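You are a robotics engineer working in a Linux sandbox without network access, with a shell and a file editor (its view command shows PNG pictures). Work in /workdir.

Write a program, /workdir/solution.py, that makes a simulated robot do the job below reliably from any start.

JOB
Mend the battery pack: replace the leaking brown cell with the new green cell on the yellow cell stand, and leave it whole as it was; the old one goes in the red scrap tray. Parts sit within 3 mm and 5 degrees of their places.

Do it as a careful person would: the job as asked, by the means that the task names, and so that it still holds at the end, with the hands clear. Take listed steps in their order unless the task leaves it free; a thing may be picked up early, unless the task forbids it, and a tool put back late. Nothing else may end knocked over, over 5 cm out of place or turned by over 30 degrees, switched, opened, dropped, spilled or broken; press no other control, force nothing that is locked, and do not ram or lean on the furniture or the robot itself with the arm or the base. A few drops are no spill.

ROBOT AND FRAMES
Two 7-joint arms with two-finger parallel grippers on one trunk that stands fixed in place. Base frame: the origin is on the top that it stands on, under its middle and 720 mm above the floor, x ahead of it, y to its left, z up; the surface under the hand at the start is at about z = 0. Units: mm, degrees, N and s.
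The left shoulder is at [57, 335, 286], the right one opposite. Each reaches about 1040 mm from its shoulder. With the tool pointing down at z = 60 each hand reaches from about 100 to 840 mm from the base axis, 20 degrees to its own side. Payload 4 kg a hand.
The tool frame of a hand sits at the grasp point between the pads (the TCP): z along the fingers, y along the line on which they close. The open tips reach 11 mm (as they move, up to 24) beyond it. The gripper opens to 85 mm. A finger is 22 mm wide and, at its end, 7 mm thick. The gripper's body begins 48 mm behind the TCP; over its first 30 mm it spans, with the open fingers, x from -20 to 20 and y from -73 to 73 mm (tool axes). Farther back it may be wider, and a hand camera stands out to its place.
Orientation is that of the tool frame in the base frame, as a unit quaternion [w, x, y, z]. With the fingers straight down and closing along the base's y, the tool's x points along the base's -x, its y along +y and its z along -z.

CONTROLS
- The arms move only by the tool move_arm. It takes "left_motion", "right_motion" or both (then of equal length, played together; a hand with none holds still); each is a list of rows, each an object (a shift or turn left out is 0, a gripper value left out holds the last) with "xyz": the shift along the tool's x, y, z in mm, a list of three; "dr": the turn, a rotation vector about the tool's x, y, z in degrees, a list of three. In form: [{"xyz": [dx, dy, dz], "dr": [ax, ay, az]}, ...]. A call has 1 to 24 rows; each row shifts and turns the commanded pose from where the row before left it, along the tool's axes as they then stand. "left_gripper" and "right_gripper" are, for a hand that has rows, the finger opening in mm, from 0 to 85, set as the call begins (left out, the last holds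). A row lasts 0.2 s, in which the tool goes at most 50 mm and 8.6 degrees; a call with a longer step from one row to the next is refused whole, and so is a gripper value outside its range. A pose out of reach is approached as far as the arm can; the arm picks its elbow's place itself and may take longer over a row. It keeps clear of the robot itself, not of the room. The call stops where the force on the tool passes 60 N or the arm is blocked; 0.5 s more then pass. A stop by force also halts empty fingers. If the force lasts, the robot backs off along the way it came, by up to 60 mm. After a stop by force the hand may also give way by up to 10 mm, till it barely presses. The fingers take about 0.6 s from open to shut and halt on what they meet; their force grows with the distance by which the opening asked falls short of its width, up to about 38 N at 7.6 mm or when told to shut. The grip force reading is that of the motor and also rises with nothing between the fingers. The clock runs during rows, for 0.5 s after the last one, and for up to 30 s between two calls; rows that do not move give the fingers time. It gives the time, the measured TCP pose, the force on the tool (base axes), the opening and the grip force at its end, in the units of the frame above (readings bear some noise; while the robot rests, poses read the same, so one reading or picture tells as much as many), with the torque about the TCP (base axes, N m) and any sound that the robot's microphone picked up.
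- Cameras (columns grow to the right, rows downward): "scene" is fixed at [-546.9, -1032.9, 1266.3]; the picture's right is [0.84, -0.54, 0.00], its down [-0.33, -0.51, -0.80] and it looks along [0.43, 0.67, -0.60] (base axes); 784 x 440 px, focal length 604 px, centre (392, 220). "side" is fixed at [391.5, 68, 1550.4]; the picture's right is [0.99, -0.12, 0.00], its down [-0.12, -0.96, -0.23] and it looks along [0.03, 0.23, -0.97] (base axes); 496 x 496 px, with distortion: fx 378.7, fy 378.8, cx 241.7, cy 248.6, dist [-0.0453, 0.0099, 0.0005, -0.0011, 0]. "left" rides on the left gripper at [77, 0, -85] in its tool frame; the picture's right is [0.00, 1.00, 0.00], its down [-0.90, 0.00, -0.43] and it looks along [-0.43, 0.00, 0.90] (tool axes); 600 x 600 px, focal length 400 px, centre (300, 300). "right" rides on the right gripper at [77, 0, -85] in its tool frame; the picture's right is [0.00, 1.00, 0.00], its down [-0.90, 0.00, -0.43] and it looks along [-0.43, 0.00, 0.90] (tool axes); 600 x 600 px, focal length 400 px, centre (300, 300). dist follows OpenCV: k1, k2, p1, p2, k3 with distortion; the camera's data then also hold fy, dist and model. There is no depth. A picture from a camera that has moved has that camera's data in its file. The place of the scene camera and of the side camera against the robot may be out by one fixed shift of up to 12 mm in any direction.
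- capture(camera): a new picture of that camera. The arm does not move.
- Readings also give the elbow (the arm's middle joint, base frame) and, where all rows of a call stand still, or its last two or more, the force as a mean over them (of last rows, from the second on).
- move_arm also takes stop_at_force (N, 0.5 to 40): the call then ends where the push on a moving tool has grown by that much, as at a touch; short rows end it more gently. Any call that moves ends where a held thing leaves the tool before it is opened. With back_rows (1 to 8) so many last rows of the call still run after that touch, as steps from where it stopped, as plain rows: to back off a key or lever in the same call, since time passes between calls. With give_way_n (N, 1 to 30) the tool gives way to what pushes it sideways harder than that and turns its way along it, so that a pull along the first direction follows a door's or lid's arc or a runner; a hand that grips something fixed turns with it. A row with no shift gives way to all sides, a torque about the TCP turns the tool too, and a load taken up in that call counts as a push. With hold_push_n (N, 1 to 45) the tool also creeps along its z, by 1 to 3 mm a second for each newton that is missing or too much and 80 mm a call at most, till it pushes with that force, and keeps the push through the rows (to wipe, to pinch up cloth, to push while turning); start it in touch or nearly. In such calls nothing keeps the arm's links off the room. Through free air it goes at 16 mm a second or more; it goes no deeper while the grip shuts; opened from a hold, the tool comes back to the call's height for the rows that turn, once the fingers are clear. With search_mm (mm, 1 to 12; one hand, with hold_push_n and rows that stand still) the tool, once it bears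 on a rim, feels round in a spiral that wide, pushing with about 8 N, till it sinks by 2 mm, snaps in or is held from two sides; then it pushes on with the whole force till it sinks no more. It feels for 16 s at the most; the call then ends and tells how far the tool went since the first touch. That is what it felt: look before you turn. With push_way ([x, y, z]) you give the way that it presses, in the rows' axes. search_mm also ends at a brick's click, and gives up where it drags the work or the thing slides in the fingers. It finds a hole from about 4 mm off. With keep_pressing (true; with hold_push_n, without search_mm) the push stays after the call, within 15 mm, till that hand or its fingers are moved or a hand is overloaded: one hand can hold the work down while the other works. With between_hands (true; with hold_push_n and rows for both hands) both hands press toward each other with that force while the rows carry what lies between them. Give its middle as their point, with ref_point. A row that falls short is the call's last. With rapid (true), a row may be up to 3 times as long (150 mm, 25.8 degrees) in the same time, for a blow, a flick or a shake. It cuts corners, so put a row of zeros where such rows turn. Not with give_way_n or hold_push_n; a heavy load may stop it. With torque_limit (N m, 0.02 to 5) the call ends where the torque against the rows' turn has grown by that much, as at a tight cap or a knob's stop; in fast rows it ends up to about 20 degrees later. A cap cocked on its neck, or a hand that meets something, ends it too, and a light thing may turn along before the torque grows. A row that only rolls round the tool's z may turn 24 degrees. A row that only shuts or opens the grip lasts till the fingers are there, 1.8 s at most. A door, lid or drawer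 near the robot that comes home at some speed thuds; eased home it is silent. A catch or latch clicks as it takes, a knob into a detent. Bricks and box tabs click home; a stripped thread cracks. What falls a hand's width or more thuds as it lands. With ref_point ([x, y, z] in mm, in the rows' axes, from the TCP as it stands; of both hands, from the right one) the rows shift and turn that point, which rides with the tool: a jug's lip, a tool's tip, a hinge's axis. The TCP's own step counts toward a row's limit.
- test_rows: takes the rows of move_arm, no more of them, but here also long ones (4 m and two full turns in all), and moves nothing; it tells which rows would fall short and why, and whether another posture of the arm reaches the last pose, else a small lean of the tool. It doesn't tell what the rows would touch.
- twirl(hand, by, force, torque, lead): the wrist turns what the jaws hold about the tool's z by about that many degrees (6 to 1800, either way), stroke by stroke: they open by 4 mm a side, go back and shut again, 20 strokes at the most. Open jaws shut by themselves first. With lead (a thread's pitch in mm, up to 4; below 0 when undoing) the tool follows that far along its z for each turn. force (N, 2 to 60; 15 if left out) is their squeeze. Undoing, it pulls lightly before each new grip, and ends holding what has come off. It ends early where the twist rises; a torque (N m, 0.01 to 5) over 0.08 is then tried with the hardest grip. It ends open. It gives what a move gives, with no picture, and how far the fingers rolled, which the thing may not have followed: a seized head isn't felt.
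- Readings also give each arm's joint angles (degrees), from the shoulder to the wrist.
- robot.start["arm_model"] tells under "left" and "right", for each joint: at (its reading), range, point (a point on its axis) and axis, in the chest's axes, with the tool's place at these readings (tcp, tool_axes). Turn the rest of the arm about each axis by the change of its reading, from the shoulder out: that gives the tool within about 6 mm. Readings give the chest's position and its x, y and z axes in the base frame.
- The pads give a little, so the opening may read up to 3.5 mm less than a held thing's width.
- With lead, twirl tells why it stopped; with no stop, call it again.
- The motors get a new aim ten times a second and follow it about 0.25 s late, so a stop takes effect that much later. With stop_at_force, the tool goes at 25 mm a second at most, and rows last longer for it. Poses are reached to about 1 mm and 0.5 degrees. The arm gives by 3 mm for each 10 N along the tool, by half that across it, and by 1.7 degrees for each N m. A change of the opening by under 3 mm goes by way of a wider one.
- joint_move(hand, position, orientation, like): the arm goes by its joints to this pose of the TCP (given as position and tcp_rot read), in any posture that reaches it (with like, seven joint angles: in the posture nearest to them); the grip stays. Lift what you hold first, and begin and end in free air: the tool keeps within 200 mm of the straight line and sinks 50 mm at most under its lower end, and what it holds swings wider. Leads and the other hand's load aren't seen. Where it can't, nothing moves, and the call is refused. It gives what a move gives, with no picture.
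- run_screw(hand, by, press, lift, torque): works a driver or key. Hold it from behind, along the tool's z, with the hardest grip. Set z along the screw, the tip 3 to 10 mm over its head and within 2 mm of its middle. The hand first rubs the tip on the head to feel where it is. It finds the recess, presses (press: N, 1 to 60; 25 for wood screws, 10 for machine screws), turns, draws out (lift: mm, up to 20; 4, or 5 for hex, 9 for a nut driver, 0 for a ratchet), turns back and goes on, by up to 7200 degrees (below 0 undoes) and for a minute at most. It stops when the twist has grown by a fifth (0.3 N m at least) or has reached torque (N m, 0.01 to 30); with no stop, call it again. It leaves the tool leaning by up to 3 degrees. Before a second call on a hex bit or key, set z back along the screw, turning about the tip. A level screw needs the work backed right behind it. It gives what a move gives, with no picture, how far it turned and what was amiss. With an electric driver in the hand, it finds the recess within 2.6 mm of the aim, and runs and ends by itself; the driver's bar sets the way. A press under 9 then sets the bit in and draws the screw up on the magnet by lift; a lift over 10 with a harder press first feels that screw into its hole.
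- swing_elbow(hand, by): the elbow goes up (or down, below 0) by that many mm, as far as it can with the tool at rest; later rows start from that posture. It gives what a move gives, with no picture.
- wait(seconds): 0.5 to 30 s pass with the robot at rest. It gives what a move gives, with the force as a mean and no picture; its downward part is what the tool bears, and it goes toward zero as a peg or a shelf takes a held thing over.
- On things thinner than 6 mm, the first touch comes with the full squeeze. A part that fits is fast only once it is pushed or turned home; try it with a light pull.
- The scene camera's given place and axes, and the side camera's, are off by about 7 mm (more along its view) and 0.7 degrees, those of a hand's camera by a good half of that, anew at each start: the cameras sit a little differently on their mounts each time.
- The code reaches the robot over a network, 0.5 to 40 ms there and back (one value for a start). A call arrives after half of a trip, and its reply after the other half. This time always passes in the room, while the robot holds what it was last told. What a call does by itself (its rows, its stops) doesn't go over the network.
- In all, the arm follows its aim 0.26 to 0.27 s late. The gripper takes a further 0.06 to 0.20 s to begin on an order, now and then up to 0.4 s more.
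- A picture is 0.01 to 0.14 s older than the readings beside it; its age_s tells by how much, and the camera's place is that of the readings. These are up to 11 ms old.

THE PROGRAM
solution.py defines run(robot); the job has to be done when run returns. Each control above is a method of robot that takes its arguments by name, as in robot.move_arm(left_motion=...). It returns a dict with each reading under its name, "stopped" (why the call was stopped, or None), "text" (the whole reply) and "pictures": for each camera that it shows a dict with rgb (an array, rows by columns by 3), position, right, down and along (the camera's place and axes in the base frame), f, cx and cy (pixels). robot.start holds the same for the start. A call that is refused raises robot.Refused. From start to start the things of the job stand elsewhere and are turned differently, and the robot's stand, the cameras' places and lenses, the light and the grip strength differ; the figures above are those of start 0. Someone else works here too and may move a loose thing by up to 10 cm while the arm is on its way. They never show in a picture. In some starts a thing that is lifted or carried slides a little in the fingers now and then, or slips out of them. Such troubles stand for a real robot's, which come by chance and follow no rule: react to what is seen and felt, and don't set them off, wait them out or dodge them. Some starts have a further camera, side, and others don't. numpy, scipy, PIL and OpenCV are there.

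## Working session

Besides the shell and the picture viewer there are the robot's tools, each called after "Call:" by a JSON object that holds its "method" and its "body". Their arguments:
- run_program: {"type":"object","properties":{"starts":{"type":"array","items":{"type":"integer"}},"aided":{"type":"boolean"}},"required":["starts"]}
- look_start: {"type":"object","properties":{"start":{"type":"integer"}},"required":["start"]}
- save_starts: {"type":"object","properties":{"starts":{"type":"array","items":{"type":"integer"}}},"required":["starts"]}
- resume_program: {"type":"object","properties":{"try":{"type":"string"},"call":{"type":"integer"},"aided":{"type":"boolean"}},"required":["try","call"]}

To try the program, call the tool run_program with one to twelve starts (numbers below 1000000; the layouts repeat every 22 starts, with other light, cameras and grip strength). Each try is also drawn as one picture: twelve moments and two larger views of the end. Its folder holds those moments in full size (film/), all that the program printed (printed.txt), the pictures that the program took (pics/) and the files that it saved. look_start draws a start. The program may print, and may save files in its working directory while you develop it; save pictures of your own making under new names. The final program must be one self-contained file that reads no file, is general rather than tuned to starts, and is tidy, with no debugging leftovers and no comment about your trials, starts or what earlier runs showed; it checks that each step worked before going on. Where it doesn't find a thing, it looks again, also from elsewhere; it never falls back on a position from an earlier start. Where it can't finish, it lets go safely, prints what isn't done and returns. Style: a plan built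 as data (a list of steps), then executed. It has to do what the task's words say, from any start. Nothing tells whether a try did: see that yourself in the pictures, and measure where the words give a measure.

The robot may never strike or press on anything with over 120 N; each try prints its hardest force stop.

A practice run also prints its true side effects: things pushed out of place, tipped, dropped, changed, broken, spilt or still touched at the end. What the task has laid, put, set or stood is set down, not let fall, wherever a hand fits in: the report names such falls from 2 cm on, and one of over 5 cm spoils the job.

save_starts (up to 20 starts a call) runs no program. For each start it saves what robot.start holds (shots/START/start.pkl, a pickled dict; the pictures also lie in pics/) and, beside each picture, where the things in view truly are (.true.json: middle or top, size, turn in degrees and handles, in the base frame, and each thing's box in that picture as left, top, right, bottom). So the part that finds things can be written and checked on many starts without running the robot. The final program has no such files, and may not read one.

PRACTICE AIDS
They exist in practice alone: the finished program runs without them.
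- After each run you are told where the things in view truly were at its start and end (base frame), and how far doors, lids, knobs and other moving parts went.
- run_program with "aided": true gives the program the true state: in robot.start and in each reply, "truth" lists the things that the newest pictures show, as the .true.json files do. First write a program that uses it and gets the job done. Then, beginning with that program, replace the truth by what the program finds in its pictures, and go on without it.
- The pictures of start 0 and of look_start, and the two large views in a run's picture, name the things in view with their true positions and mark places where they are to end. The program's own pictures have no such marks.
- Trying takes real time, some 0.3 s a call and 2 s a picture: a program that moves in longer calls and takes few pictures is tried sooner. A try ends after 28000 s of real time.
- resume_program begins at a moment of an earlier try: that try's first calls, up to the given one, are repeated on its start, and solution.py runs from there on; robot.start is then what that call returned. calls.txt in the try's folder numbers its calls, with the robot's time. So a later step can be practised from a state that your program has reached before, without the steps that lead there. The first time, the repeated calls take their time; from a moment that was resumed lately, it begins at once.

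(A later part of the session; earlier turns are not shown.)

```bash
cd /workdir; cat dev/lib0.py; cat dev/geo.py; cat dev/sm.py; cat dev/mont.py; cat shots/2/pics/*right*.true.json | head -150
```

```text
import numpy as np, cv2, pickle, time
from scipy.spatial.transform import Rotation as Rot
np.set_printoptions(precision=2, suppress=True, linewidth=200)

def quat_R(q): return Rot.from_quat([q[1],q[2],q[3],q[0]]).as_matrix()
def R_quat(R):
    q=Rot.from_matrix(R).as_quat(); return [float(q[3]),float(q[0]),float(q[1]),float(q[2])]
def Rz(a): return Rot.from_euler('z',a,degrees=True).as_matrix()
def Ry(a): return Rot.from_euler('y',a,degrees=True).as_matrix()
def Rx(a): return Rot.from_euler('x',a,degrees=True).as_matrix()
DOWN=np.diag([-1.,1.,-1.])
def down(yaw=0,pitch=0,roll=0): return Rz(yaw)@DOWN@Ry(pitch)@Rx(roll)
CAM=np.array([77.,0,-85])
class Bot:
    def __init__(s,robot):
        s.r=robot; s.last=robot.start; s.n=0; s.cmd={h:s.pose(h) for h in ('left','right')}
    def pose(s,h): return np.array(s.last[h+'_position'],float),quat_R(s.last[h+'_tcp_rot'])
    def rows(s,h,p,R,step=40,rstep=8,n=None):
        p0,R0=s.cmd[h]
        if R is None: R=R0
        rv=Rot.from_matrix(R0.T@R).as_rotvec()
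        d=np.array(p,float)-p0
        if n is None: n=max(1,int(np.ceil(max(np.linalg.norm(d)/step,np.degrees(np.linalg.norm(rv))/rstep))))
        out=[]
        for i in range(n):
            Ri=R0@Rot.from_rotvec(rv*i/n).as_matrix()
            out.append({'xyz':(Ri.T@d/n).tolist(),'dr':np.degrees(rv/n).tolist()})
        return out
    def go(s,h,p,R=None,grip=None,step=40,rstep=8,quiet=False,**kw):
        rows=s.rows(h,p,R,step,rstep)
        while rows:
            a={h+'_motion':rows[:24]}; rows=rows[24:]
            if grip is not None: a[h+'_gripper']=grip
            s.last=s.r.move_arm(**a,**kw)
            if s.last['stopped']: break
        m=s.pose(h)
        if s.last['stopped'] or np.linalg.norm(m[0]-p)>6 or 'hold_push_n' in kw: s.cmd[h]=m
        else: s.cmd[h]=(np.array(p,float),s.cmd[h][1] if R is None else R)
        if not quiet: s.say(h,p,R)
        return s.last
    def say(s,h,p=None,R=None):
        p1,R1=s.pose(h); L=s.last
        print(f"t={L['time']:.1f}",h,p1,'err',None if p is None else p1-p, None if R is None else np.degrees(Rot.from_matrix(R1@R.T).as_rotvec()),'F',L[h+'_ft_force'],'T',L[h+'_ft_torque'],'gap',L[h+'_finger_gap'],L[h+'_finger_force'],'J',L[h+'_joint angles'],txt(L)[:150])
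    def grip(s,h,g):
        s.last=s.r.move_arm(**{h+'_motion':[{'xyz':[0,0,0]}],h+'_gripper':g}); s.say(h)
    def shot(s,cam,name=None):
        r=s.r.capture(camera=cam); p=r['pictures'][cam]
        name=name or f'{s.n:02d}'; s.n+=1
        pickle.dump(dict(p,truth=r.get('truth'),state={k:v for k,v in s.last.items() if k not in('pictures','truth','arm_model')}),open(f'shot_{name}.pkl','wb'))
        return p
    def look(s,h,target,dist,yaw,pitch=0):
        R=down(yaw,pitch); al=R@np.array([-0.43,0,0.903])
        c=np.array(target,float)-al*dist
        return c-R@CAM,R
def truth(r):
    t=r['truth']
    if isinstance(t,dict): t=t.get('things',t)
    return t
def find(r,name):
    for t in truth(r):
        if t['name']==name and 'centre' in t: return t
def txt(r):
    skip=('time','left_','right_','chest','left joints','right joints','head pan')
    return ' | '.join(l for l in r['text'].split('\n') if not l.startswith(skip))
def nudge(b,h,d,still=2,**kw):
    p,R=b.pose(h)
    b.last=b.r.move_arm(**{h+'_motion':[{'xyz':(R.T@np.array(d,float)).tolist()}]+[{'xyz':[0,0,0]}]*still},**kw)
    L=b.last
    print(f"t={L['time']:.1f}",'L',L['left_position'],L.get('left_mean force',L['left_ft_force']),L['left_ft_torque'],L['left_finger_gap'],'R',L['right_position'],L.get('right_mean force',L['right_ft_force']),L['right_ft_torque'],L['right_finger_gap'],txt(L))

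def push(b,h,n,way=None,rows=3,**kw):
    p,R=b.pose(h)
    if way is not None: kw['push_way']=(R.T@np.array(way,float)).tolist()
    b.last=b.r.move_arm(**{h+'_motion':[{'xyz':[0,0,0]}]*rows},hold_push_n=n,**kw); b.cmd[h]=b.pose(h); b.say(h)

def settle(b,h,p,R,tol=0.35,n=12):
    p=np.array(p,float)
    for i in range(n):
        m=b.pose(h)[0]
        if np.abs(m-p)[:2].max()<tol: break
        c,Rc=b.cmd[h]; c=c+0.3*(m-c); d=p-c
        rv=Rot.from_matrix(Rc.T@R).as_rotvec()
        b.last=b.r.move_arm(**{h+'_motion':[{'xyz':(Rc.T@d).tolist(),'dr':np.degrees(rv).tolist()},{'xyz':[0,0,0]}]}); b.cmd[h]=(p,R)
    print('settled',i,end=' '); b.say(h,p,R)
def tr(b,cam='right',keys=('board','brown','case')):
    print([(t['name'],t['centre'],t['yaw'],t['tilt']) for t in truth(b.r.capture(camera=cam)) if any(k in t['name'] for k in keys) and 'centre' in t])
import numpy as np,pickle,cv2,json
from PIL import Image
np.set_printoptions(precision=2,suppress=True,linewidth=200)
def proj(p,X):
    d=np.atleast_2d(X)-p['position']; z=d@p['along']
    x=d@p['right']/z;y=d@p['down']/z
    if 'dist' in p:
        k=p['dist'];r=x*x+y*y;f=1+k[0]*r+k[1]*r*r; x,y=x*f,y*f
    return np.c_[p['cx']+p['f']*x,p['cy']+p['f']*y]
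def draw(im,p,segs,col,sc=1):
    for a,b in segs:
        t=np.linspace(0,1,20)[:,None]; X=np.array(a)*(1-t)+np.array(b)*t
        X=X[(X-p['position'])@p['along']>20]
        if len(X)>1: cv2.polylines(im,[(proj(p,X)*sc*16).astype(np.int32)],False,col,1,cv2.LINE_AA,4)
def boxsegs(lo,hi):
    S=[]
    for a in range(3):
        for i in (0,1):
            for j in (0,1):
                p=list(lo);q=list(lo);o=[k for k in range(3) if k!=a]
                p[o[0]]=q[o[0]]=(lo,hi)[i][o[0]];p[o[1]]=q[o[1]]=(lo,hi)[j][o[1]];q[a]=hi[a];S.append((p,q))
    return S
def circ(c,r,n=24):
    t=np.linspace(0,2*np.pi,n+1);P=np.c_[c[0]+r*np.cos(t),c[1]+r*np.sin(t),0*t+c[2]];return list(zip(P[:-1],P[1:]))
import sys,pickle,numpy as np,cv2
from PIL import Image
run=sys.argv[1]; cols=int(sys.argv[2]); sc=float(sys.argv[3])
ims=[]
for n in sys.argv[4:]:
    im=pickle.load(open(f'{run}/shot_{n}.pkl','rb'))['rgb']
    im=cv2.resize(im,None,fx=sc,fy=sc,interpolation=cv2.INTER_AREA if sc<1 else cv2.INTER_CUBIC)
    cv2.putText(im,n,(4,16),0,0.5,(255,255,0),1); ims.append(im)
H=max(i.shape[0] for i in ims);W=max(i.shape[1] for i in ims)
ims=[np.pad(i,((0,H-i.shape[0]),(0,W-i.shape[1]),(0,0))) for i in ims]
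while len(ims)%cols: ims.append(np.zeros_like(ims[0]))
Image.fromarray(np.vstack([np.hstack(ims[i:i+cols]) for i in range(0,len(ims),cols)])).save('dev/m.png')
import sys,numpy as np,cv2
from PIL import Image
out=sys.argv[1]; cols=int(sys.argv[2]); sc=float(sys.argv[3]); fs=sys.argv[4:]
ims=[]
for f in fs:
    im=np.array(Image.open(f).convert('RGB'))
    im=cv2.resize(im,None,fx=sc,fy=sc,interpolation=cv2.INTER_AREA if sc<1 else cv2.INTER_CUBIC)
    cv2.putText(im,f.split('/')[-1][:-4],(4,16),0,0.5,(255,255,0),1); ims.append(im)
H=max(i.shape[0] for i in ims);W=max(i.shape[1] for i in ims)
ims=[np.pad(i,((0,H-i.shape[0]),(0,W-i.shape[1]),(0,0))) for i in ims]
while len(ims)%cols: ims.append(np.zeros_like(ims[0]))
Image.fromarray(np.vstack([np.hstack(ims[i:i+cols]) for i in range(0,len(ims),cols)])).save(out)
{"time_s": 0.0, "things": [{"name": "battery pack case", "centre": [171.0, 113.0, 39.0], "size": [181.0, 58.0, 78.0], "yaw": -45.0, "tilt": 0, "foot_top_z": [0.0, 78.0], "box": [409, 0, 500, 46]}, {"name": "green cell", "centre": [285.0, -137.0, 9.0], "size": [18.0, 18.0, 65.0], "yaw": -153.0, "tilt": 90, "foot_top_z": [0.0, 18.0], "box": [167, 67, 240, 124]}, {"name": "pack cover", "centre": [159.0, 125.0, 61.0], "size": [146.0, 42.0, 62.0], "yaw": -45.0, "tilt": 0, "foot_top_z": [30.0, 92.0], "box": [478, 0, 499, 8]}, {"name": "red scrap tray", "top": [60.0, -170.0, 3.0], "size": [100.0, 70.0], "yaw": -90.0}, {"name": "leaflet", "centre": [401.0, 191.0, 133.0], "size": [420.0, 193.0, 265.0], "yaw": -95.0, "tilt": 0, "foot_top_z": [0.0, 265.0], "box": [323, 100, 600, 466]}, {"name": "yellow cell stand", "centre": [233.0, -94.0, 10.0], "size": [56.0, 56.0, 20.0], "yaw": -61.0, "tilt": 0, "foot_top_z": [0.0, 20.0], "box": [206, 0, 293, 77]}, {"name": "soldering station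 plug", "centre": [774.0, 500.0, 20.0], "size": [35.0, 35.0, 55.0], "yaw": 90.0, "tilt": 0, "foot_top_z": [-8.0, 47.0]}, {"name": "soldering station cord", "centre": [818.0, 516.0, 38.0], "corners": [[774.0, 500.0, 47.0], [826.0, 501.0, 58.0], [843.0, 523.0, 6.0], [824.0, 569.0, -5.0]], "top_z": 81.0}, {"name": "soldering station switch", "centre": [764.0, 669.0, 47.0], "handles": [[764.0, 669.0, 50.0]], "moves": "slides", "axis": [-1.0, 0.0, 0.0], "now": 0.0, "shut_open": [0.0, 8.0]}, {"name": "soldering station", "centre": [788.0, 635.0, 12.0], "size": [110.0, 130.0, 62.0], "yaw": -180.0, "tilt": 0, "foot_top_z": [-19.0, 43.0]}]}
```

```bash
cd /workdir; python dev/sm.py runs/003_start0 4 0.8 00 01 02 03 04 05 06 07; cp dev/m.png dev/m0.png; python dev/sm.py runs/009_start19 4 0.8 06 07 08 09 10 11 12; cp dev/m.png dev/m1.png; ls runs/010_start19 runs/011_start19 runs/012_start19 runs/008_start19 runs/004_start0
```

```text
runs/004_start0:
calls.txt
film
film.png
pics
printed.txt
shot_00.pkl
shot_01.pkl
shot_02.pkl
shot_03.pkl
shot_04.pkl
shot_05.pkl
shot_06.pkl
shot_07.pkl
shot_08.pkl
shot_09.pkl
solution.py

runs/008_start19:
calls.txt
film
film.png
pics
printed.txt
shot_00.pkl
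shot_01.pkl
shot_02.pkl
shot_03.pkl
shot_04.pkl
shot_05.pkl
shot_06.pkl
shot_07.pkl
shot_08.pkl
shot_09.pkl
shot_10.pkl
shot_11.pkl
solution.py

runs/010_start19:
calls.txt
film
film.png
pics
printed.txt
shot_00.pkl
shot_01.pkl
shot_02.pkl
shot_03.pkl
solution.py

runs/011_start19:
calls.txt
film
film.png
pics
printed.txt
shot_00.pkl
shot_01.pkl
shot_02.pkl
shot_03.pkl
shot_04.pkl
shot_05.pkl
shot_06.pkl
solution.py

runs/012_start19:
calls.txt
film
film.png
pics
printed.txt
shot_00.pkl
shot_01.pkl
solution.py
```

View /workdir/dev/m0.png

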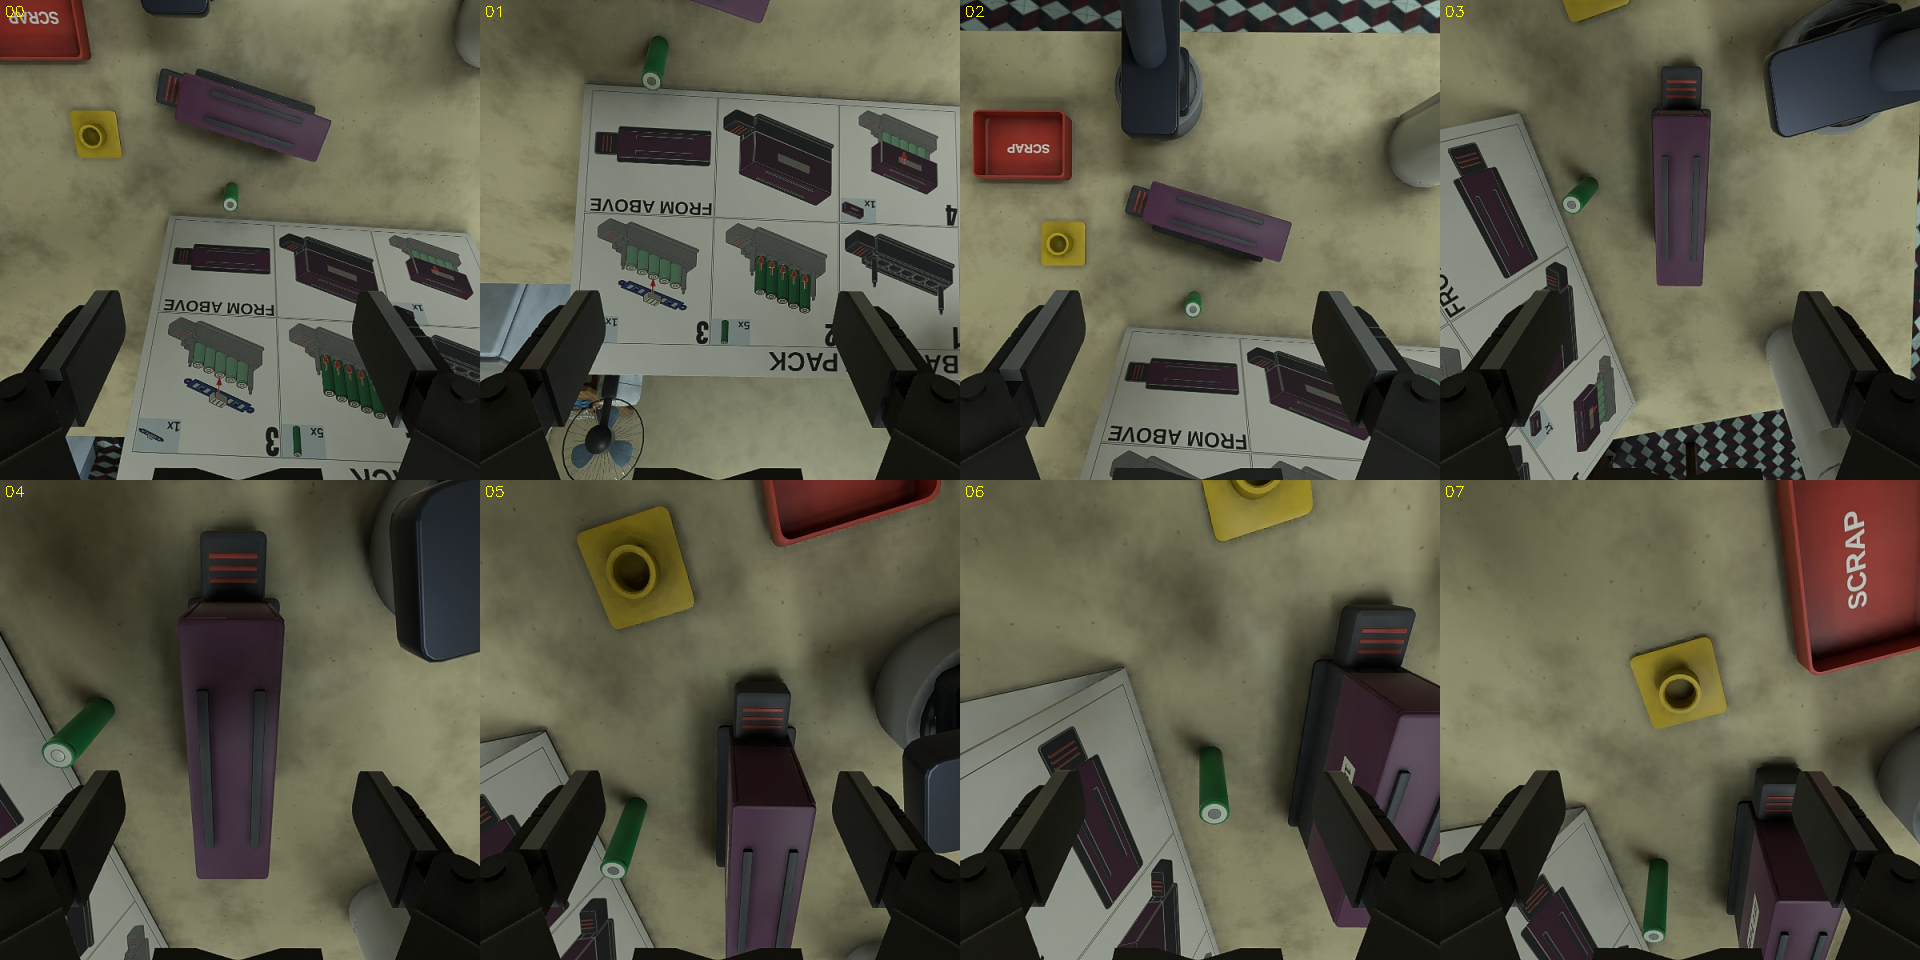

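View /workdir/dev/m1.png

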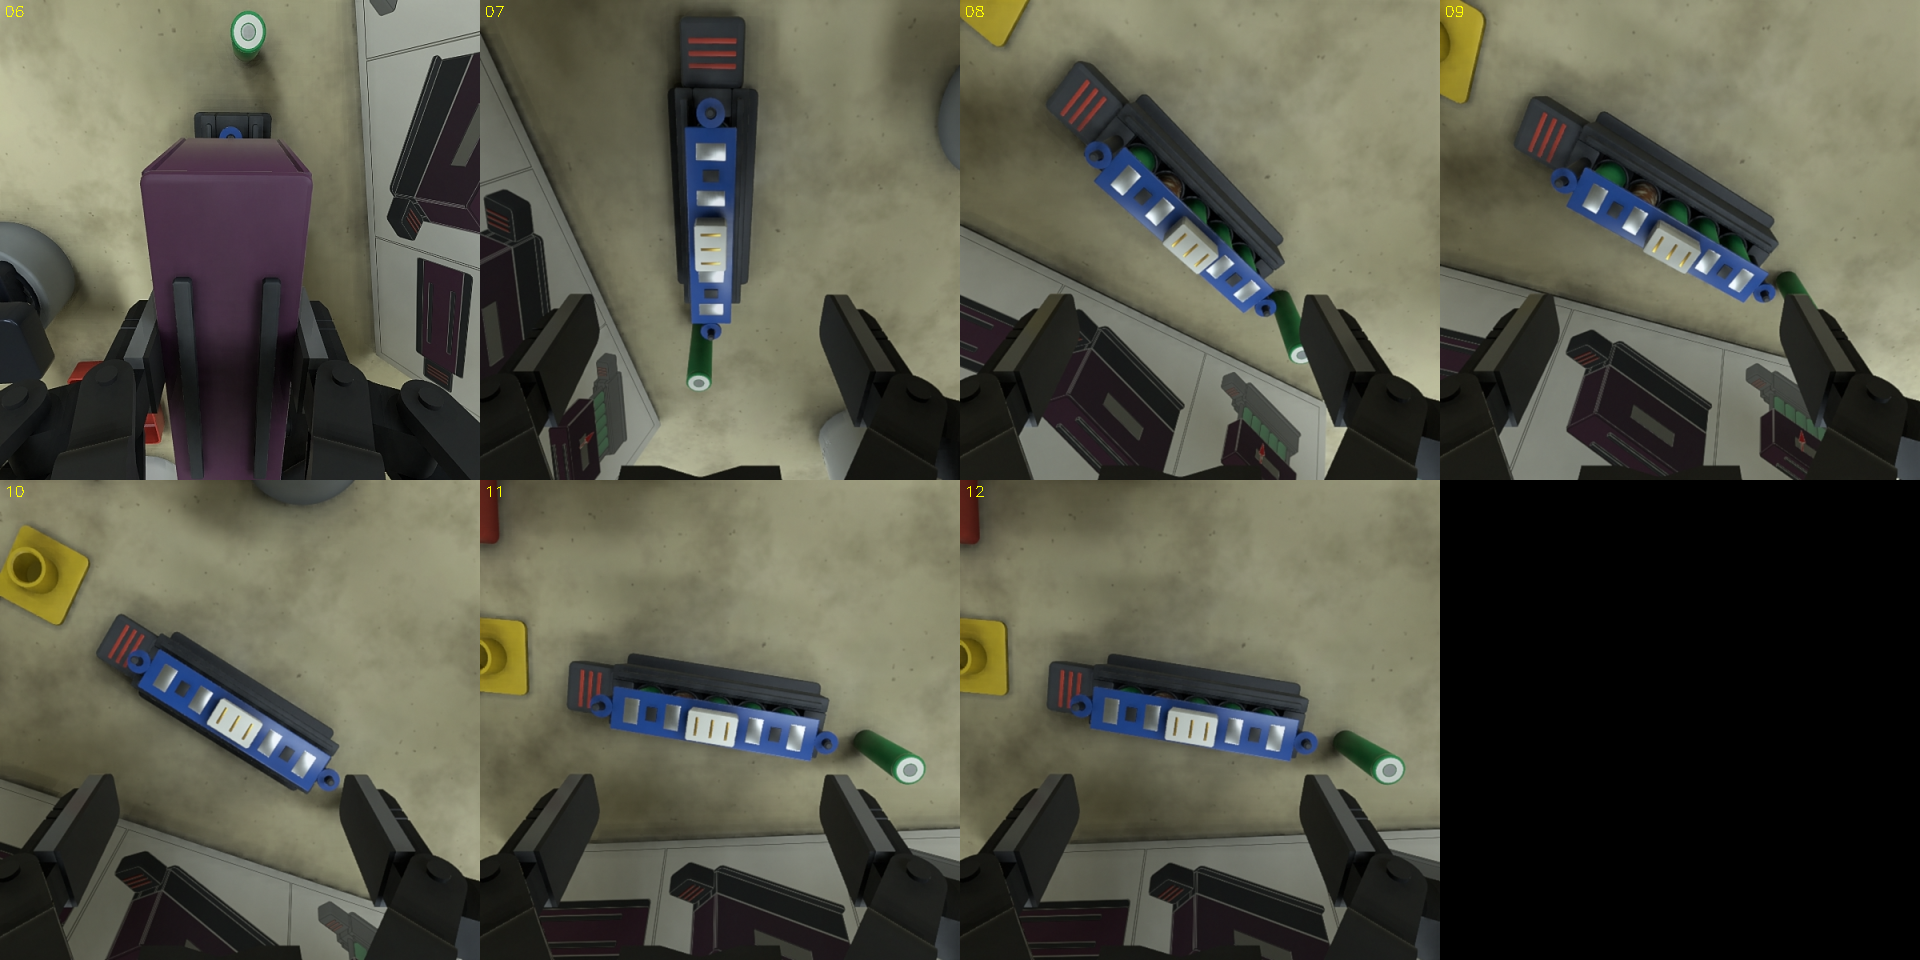

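```bash
cd /workdir; python dev/sm.py runs/010_start19 4 0.8 00 01 02 03; cp dev/m.png dev/m0.png; python dev/sm.py runs/011_start19 4 0.8 00 01 02 03 04 05 06; cp dev/m.png dev/m1.png;  python dev/sm.py runs/012_start19 4 0.8 00 01; python - <<E
from PIL import Image
import numpy as np
a=np.array(Image.open('dev/m0.png'));b=np.array(Image.open('dev/m1.png'));c=np.array(Image.open('dev/m.png'))
Image.fromarray(np.vstack([a,b,c])).save('dev/m.png')
E
cat dev/kin0.py | head -60
```

```text
def axis_rot(a, ang):
    K=np.array([[0,-a[2],a[1]],[a[2],0,-a[0]],[-a[1],a[0],0]])
    s,c=np.sin(ang)[:,None,None],np.cos(ang)[:,None,None]
    return np.eye(3)+s*K+(1-c)*(K@K)
class Arm:
    def __init__(s,start,h):
        m=start['arm_model'][h]
        C=np.array(start['chest axes']).T; c=np.array(start['chest position'])
        s.q0=np.array(m['at']); s.lim=np.array(m['range'])
        s.P=np.array(m['point'])@C.T+c; s.A=np.array(m['axis'])@C.T; s.A/=np.linalg.norm(s.A,axis=1)[:,None]
        s.tcp=C@m['tcp']+c; s.Rt=C@np.array(m['tool_axes']).T
    def fk(s,q):
        q=np.atleast_2d(q); n=len(q); R=np.tile(np.eye(3),(n,1,1)); t=np.zeros((n,3)); P=[];A=[]
        for i in range(7):
            P.append(R@s.P[i]+t); A.append(R@s.A[i])
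            Q=axis_rot(s.A[i],np.radians(q[:,i]-s.q0[i]))
            t=t+np.einsum('nij,nj->ni',R,s.P[i]-Q@s.P[i]); R=R@Q
        return R@s.tcp+t,R@s.Rt,np.stack(P,1),np.stack(A,1)
    def ik(s,p,R,q,it=40):
        q=np.array(np.atleast_2d(q),float)
        for k in range(it):
            x,X,P,A=s.fk(q)
            e=np.hstack([(p-x)/300,Rot.from_matrix(R@X.transpose(0,2,1)).as_rotvec()])
            J=np.concatenate([np.cross(A,x[:,None]-P)/300,A],2).transpose(0,2,1)
            d=np.einsum('nji,nj->ni',J,np.linalg.solve(J@J.transpose(0,2,1)+1e-3*np.eye(6),e[...,None])[...,0])
            d*=np.minimum(1,0.4/(np.abs(d).max(1,keepdims=True)+1e-9))
            q+=np.degrees(d)
        q=(q+180)%360-180
        return q,np.linalg.norm(e,axis=1)*300<1
    def margin(s,q):
        return np.minimum(q-s.lim[:,0],s.lim[:,1]-q)
    def best(s,p,R,near=None,n=300):
        rng=np.random.default_rng(0)
        q,ok=s.ik(np.array(p,float),R,rng.uniform(s.lim[:,0],s.lim[:,1],(n,7)))
        q=q[ok]; m=s.margin(q).min(1); el=s.fk(q)[2][:,3,2]
        sc=np.minimum(m,15)*10+el*0.3-(0 if near is None else 0.1*np.abs(q-near).max(1))
        i=np.argmax(sc); return q[i],m[i]
def jgo(b,h,p,R,q=None):
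    arm=Arm(b.r.start,h) if 'arm_model' in b.r.start else ARMS[h]
    q,m=arm.best(p,R,np.array(b.last[h+'_joint angles'])) if q is None else (arm.ik(np.array(p,float),R,q)[0][0],0)
    print('plan',q,m)
    b.last=b.r.joint_move(hand=h,position=list(map(float,p)),orientation=R_quat(R),like=q.tolist()); b.cmd[h]=(np.array(p,float),R); b.say(h,p,R)

MODEL={'arm_model': {'left': {'at': [-28.07, 22.38, -66.29, 96.66, 21.17, 74.91, 137.69], 'range': [[-175.0, 175.0], [-126.0, 126.0], [-175.0, 175.0], [2.0, 145.0], [-175.0, 175.0], [-117.0, 117.0], [-175.0, 175.0]], 'point': [[60.0, 330.0, -128.3], [57.5, 334.7, 0.0], [125.1, 378.1, 194.6], [192.3, 410.9, 391.3], [337.7, 270.8, 339.5], [413.3, 201.8, 312.0], [413.3, 201.6, 144.6]], 'axis': [[0.0, 0.0, -1.0], [-0.4705, 0.8824, 0.0], [0.3359, 0.1791, 0.9247], [0.5579, 0.7531, -0.3486], [0.7148, -0.6495, -0.2593], [0.6726, 0.74, 0.0002], [0.001, -0.0006, -1.0]], 'slides': [False, False, False, False, False, False, False], 'tcp': [413.5, 201.5, 2.5], 'tool_axes': [[-1.0, -0.0007, -0.001], [-0.0007, 1.0, -0.0006], [0.001, -0.0006, -1.0]]}, 'right': {'at': [14.16, 24.68, -26.62, 83.44, 11.2, 74.51, 138.35], 'range': [[-175.0, 175.0], [-126.0, 126.0], [-175.0, 175.0], [2.0, 145.0], [-175.0, 175.0], [-117.0, 117.0], [-175.0, 175.0]], 'point': [[60.0, -330.0, -128.3], [61.3, -335.2, 0.0], [148.1, -319.9, 191.2], [229.3, -293.5, 383.5], [375.5, -155.1, 329.1], [451.6, -87.1, 300.8], [451.5, -87.0, 133.3]], 'axis': [[0.0, 0.0, 1.0], [-0.2446, 0.9696, 0.0], [-0.4049, -0.1021, -0.9086], [-0.6134, 0.7673, 0.1871], [-0.7199, -0.6406, 0.2671], [-0.6648, 0.747, 0.0], [0.0, 0.0, 1.0]], 'slides': [False, False, False, False, False, False, False], 'tcp': [451.5, -87.0, -8.7], 'tool_axes': [[-1.0, -0.0003, 0.0], [-0.0003, 1.0, 0.0], [0.0, 0.0, -1.0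]]}}, 'chest axes': [[1.0, 0.0004, 0.0], [-0.0004, 1.0, 0.0], [0.0, 0.0, 1.0]], 'chest position': [-0.1, -0.0, 285.7]}
ARMS={h:Arm(MODEL,h) for h in ('left','right')}
```

View /workdir/dev/m.png

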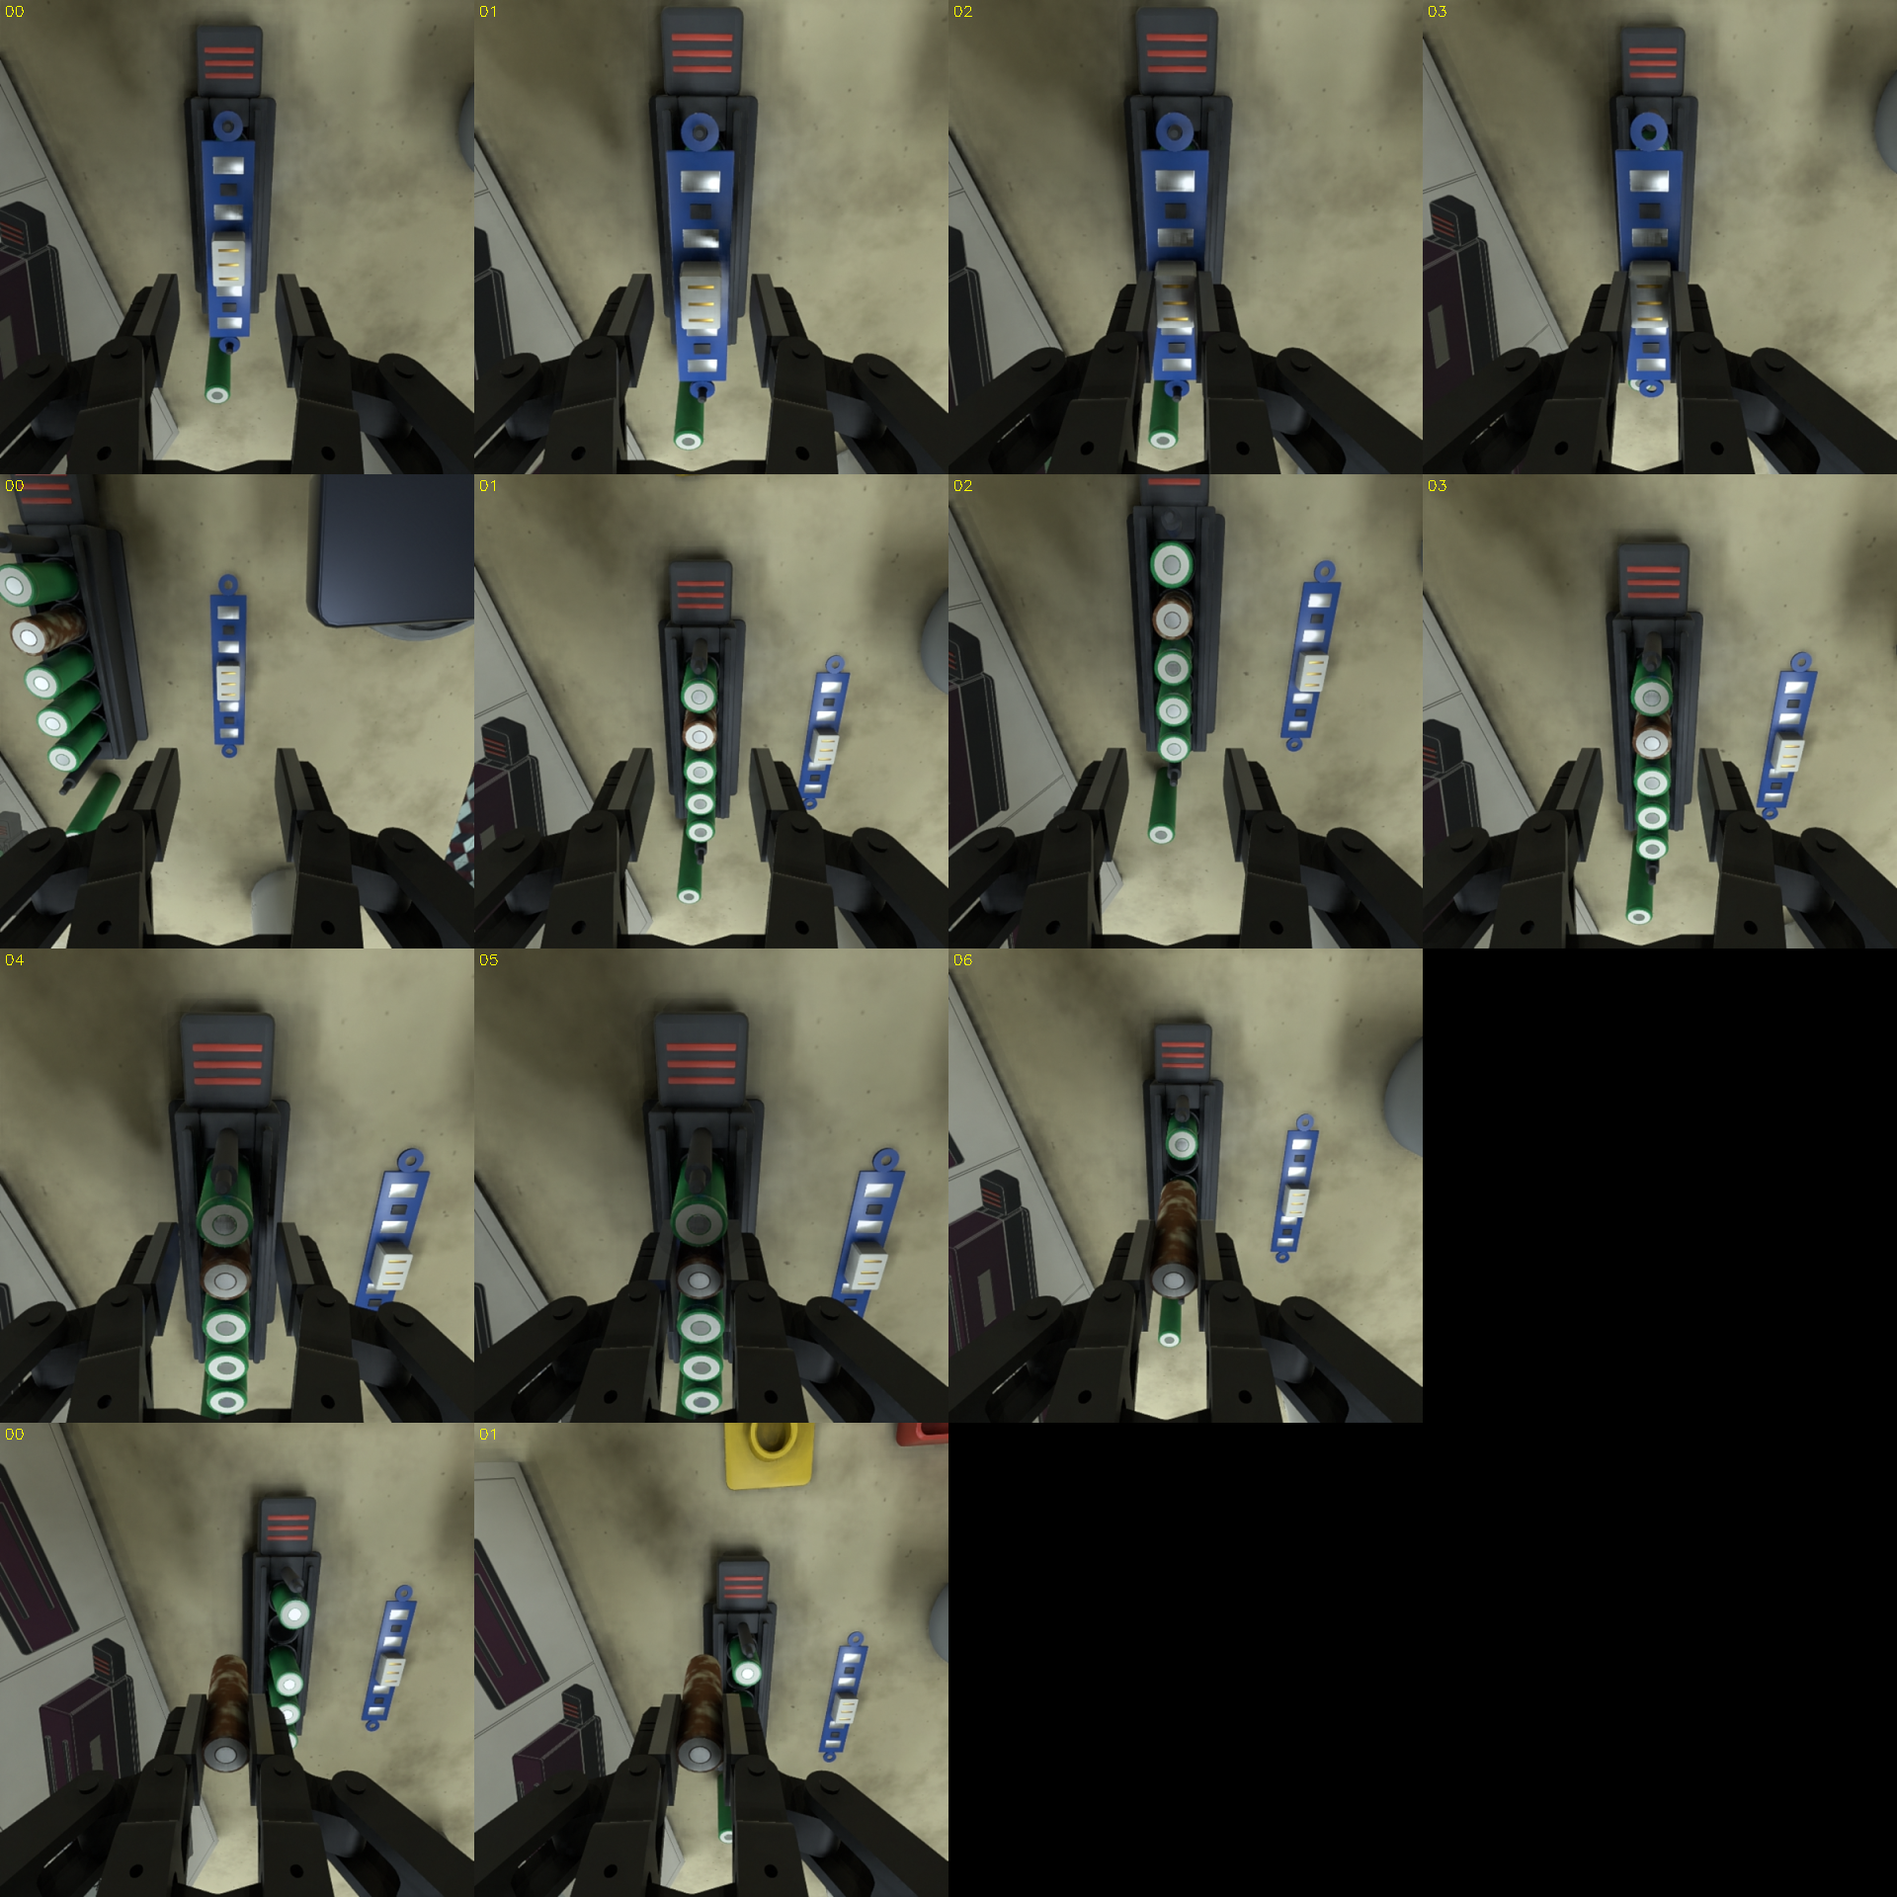

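```bash
cd /workdir; python dev/mont.py dev/m.png 8 0.4 $(for i in $(seq 0 21); do ls shots/$i/pics/*right.png; done) $(for i in 0 1 2 3 4 5 6 7 8 9; do ls shots/$i/pics/*left.png; done); python - <<E
import pickle,numpy as np
for i in range(22):
    s=pickle.load(open(f'shots/{i}/start.pkl','rb'))
    print(i,np.round(s['left_joint angles']).astype(int),np.round(s['left_position']).astype(int),np.round(s['right_joint angles']).astype(int),np.round(s['right_position']).astype(int))
print({k:(v if k!='rgb' else v.shape) for k,v in s['pictures']['right'].items()})
E
```

```text
0 [-28  22 -66  97  21  75 138] [414 202 288] [ 14  25 -27  83  11  74 138] [452 -87 277]
1 [  7  20 -31  79  10  84 142] [443 124 340] [-26  32 -65  84  30  82 140] [ 492 -231  293]
2 [  26   32   54   79  -26   81 -152] [548 378 279] [ 37  16  -6  86   2  79 137] [373 -51 320]
3 [  -4   26   40   77  -16   83 -137] [477 560 311] [ 51  26   0  71   0  82 129] [371  59 313]
4 [ -12   29   28   82  -14   73 -138] [488 573 250] [ 55  26   7  68  -3  86 131] [372  57 333]
5 [  0  18 -35  86  10  79 145] [433 154 320] [-23  33 -61  85  29  80 140] [ 496 -222  280]
6 [   0   12   23   92   -5   78 -156] [429 457 321] [ 46  20  -1  75   0  85 134] [376   2 343]
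7 [  10   31   46   78  -22   80 -144] [532 473 278] [ 21  22 -16  78   6  80 143] [452 -86 314]
8 [  31   16   63  101  -15   72 -144] [417 444 280] [ 45  20  -1  78   0  82 134] [376  -4 329]
9 [  15   16   46  101  -12   68 -146] [420 466 263] [ 52  29  -1  78   0  73 128] [370  71 250]
10 [   1   26   39   81  -17   79 -142] [497 520 287] [ 48  24   0  84   0  72 132] [376  20 260]
11 [-38  26 -68  88  24  83 150] [462 286 319] [ 10  34 -29  72  16  77 143] [ 534 -106  257]
12 [  19   31   63   82  -28   83 -136] [501 479 294] [ 38  18  -7  89   2  73 136] [374 -41 287]
13 [ -3  19 -41  82  12  84 142] [435 148 342] [-25  33 -65  84  30  81 139] [ 495 -225  287]
14 [-45  30 -73  96  29  76 147] [449 307 275] [ 25  28 -17  81   8  71 137] [458 -43 247]
15 [  -1   20   39   93  -13   72 -137] [428 539 274] [ 48  24   0  82   0  75 132] [376  21 280]
16 [  23   13   57   92  -11   81 -145] [415 470 334] [ 52  29   0  76   0  75 128] [370  71 264]
17 [ -22   25   21   83   -9   74 -136] [448 604 270] [ 49  24  -1  73   0  83 130] [374  39 322]
18 [  8  34 -30  74  17  76 142] [532 114 250] [  39   23   63   95  -22   75 -152] [ 470 -366  278]
19 [136 -52  82  98  51  91 122] [466 279 254] [ 10  21 -28  79  10  82 142] [ 445 -114  331]
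20 [ -20   26   23   85  -10   72 -136] [450 603 253] [ 48  23  -1  78   0  79 132] [375  25 304]
21 [ -27   24   17   84   -7   73 -135] [429 618 267] [ 52  25   4  78  -2  77 132] [374  41 286]
{'position': array([298.3,  39.9, 371.3]), 'right': array([1.e-04, 1.e+00, 2.e-04]), 'down': array([ 9.025e-01, -1.000e-04,  4.308e-01]), 'along': array([ 4.308e-01,  1.000e-04, -9.025e-01]), 'f': 399.8, 'cx': 300.0, 'cy': 300.0, 'age_s': 0.033, 'rgb': (600, 600, 3)}
```

View /workdir/dev/m.png

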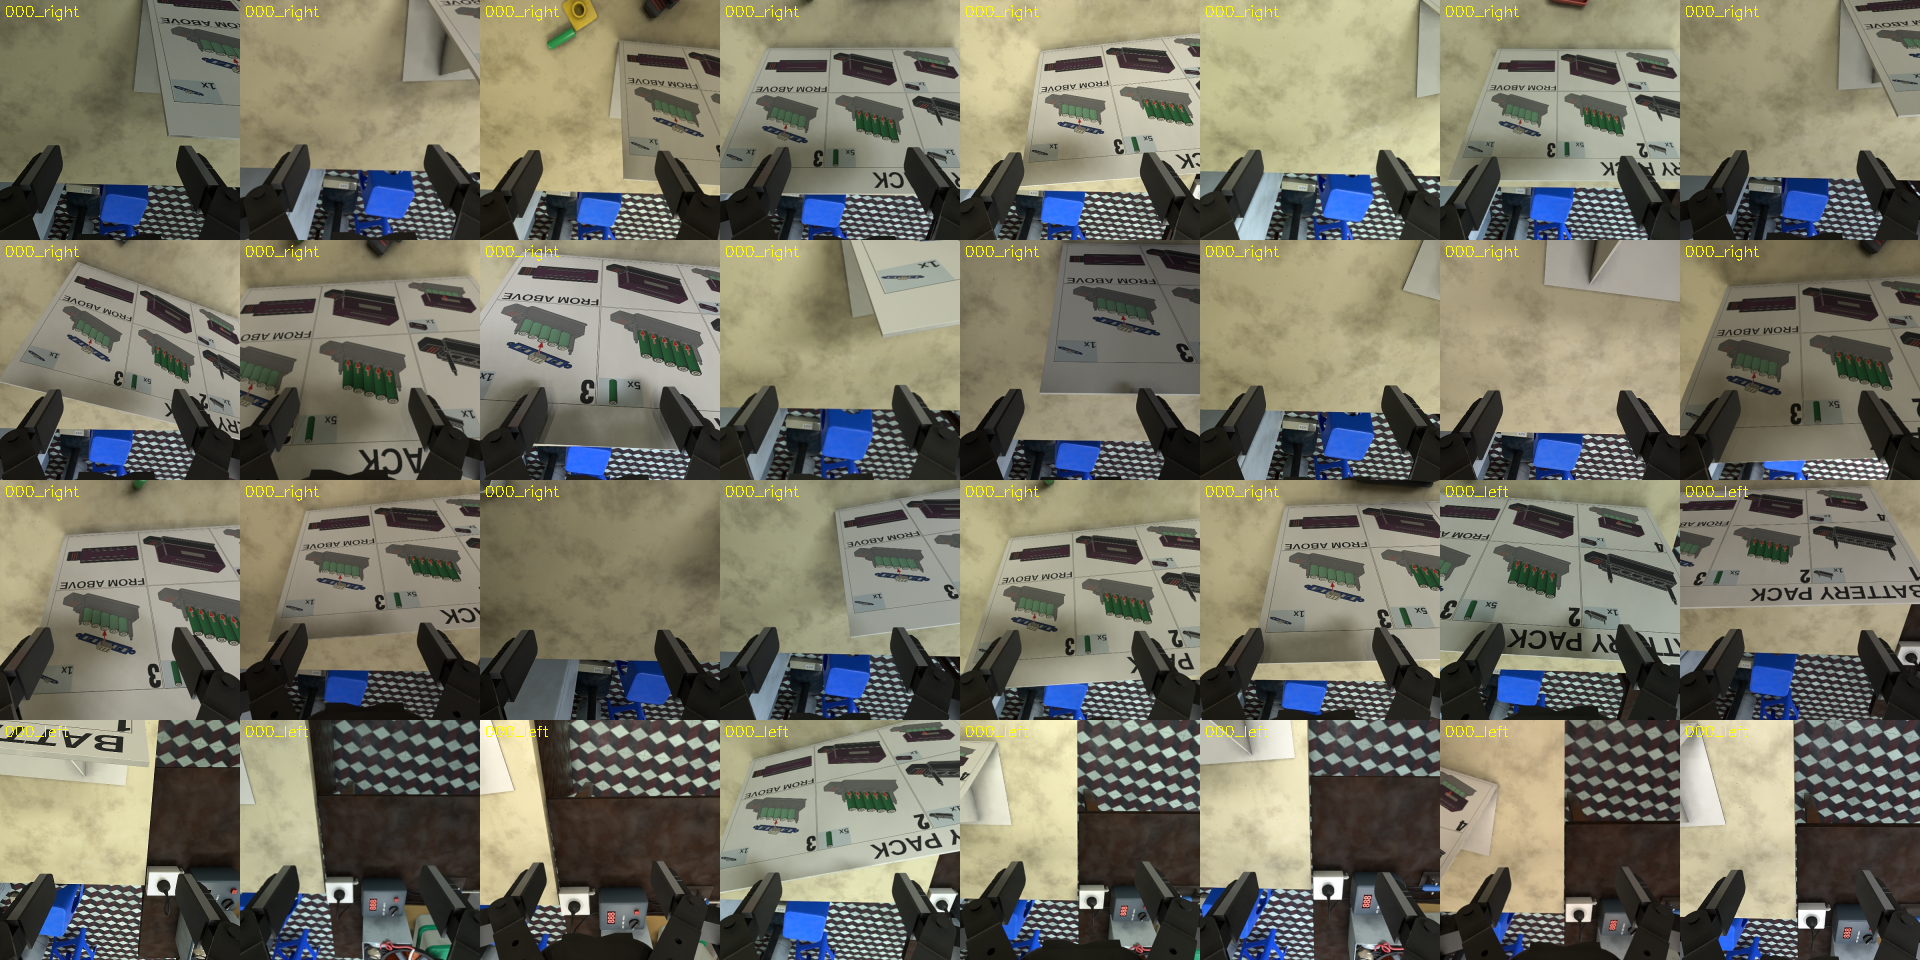

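```bash
cd /workdir; grep -h -i -o "stopped.\{0,200\}" runs/*/printed.txt | sed 's/[0-9.]\+/N/g' | sort | uniq -c | sort -rn | head -12; grep -h -o "heard.\{0,60\}" runs/*/printed.txt | sort | uniq -c; tail -5 runs/014_start19/calls.txt | cut -c1-250; cat dev/e6.py | head -40
```

```text
      8 stopped in row N (left hand): the force on the tool changed by as much as was asked; the commanded pose now lies on the row's line, as far along as the tool got stopped in row N (left hand): the force on the
      3 stopped in row N (left hand): the force on the tool changed by as much as was asked; the commanded pose now lies on the row's line, as far along as th
      2 stopped in row N (left hand): the force on the tool changed by as much as was asked; the commanded pose now lies on the row's line, as far along as t
      1 stopped': None, 'text': 'every row is in reach', 'every row is in reach': '', 'pictures': {}}
      1 stopped': None, 'text': "right hand would fall short: row N, N (row N: the arm would meet the robot's body; short by N mm and N degrees; no clear posture reaches the last pose from here; it does with th
      1 stopped', 'text', 'time', 'left_position', 'left_tcp_rot', 'left_ft_force', 'left_ft_torque', 'left_finger_gap', 'left_finger_force', 'left_joint angles', 'left_elbow', 'right_position', 'right_tcp_rot', 'ri
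      1 stopped in row N (right hand): the force on the tool changed by as much as was asked; the commanded pose now lies on the row's line, as far along as the tool got stopped in row N (right hand): the force on
      1 stopped in row N (right hand): the force on the tool changed by as much as was asked; the commanded pose now lies on the row's line, as far along as t
      1 stopped in row N (left hand): the force on the tool changed by as much as was asked; the commanded pose now lies on the row's line, as 
      2 heard: pop
      1 heard: snap | stopped in row 21 (left hand): the force on the too
56 95.0 s move_arm
57 96.2 s move_arm
58 97.3 s move_arm
59 98.4 s move_arm
60 98.4 s capture
def run(robot):
    b=Bot(robot)
    C=np.array([202.2,52.2,0]); a=-94; u=Rz(a)@[1,0,0]; Z=np.array([0,0,1.])
    R=down(a+180)
    b.go('right',[220,-40,300],None)
    jgo(b,'right',[202,20,300],R,[45,20,-30,100,10,70,150])
    b.go('right',C+Z*130,R,grip=40); b.shot('right')
    b.go('right',C+Z*98,R,step=8); settle(b,'right',C+Z*98,R); b.shot('right')
    b.grip('right',0); b.shot('right')
    for i in range(6):
        nudge(b,'right',[0,0,1.5])
    b.cmd['right']=b.pose('right')
    b.go('right',C+Z*140,R,step=8); b.shot('right'); tr(b)
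```

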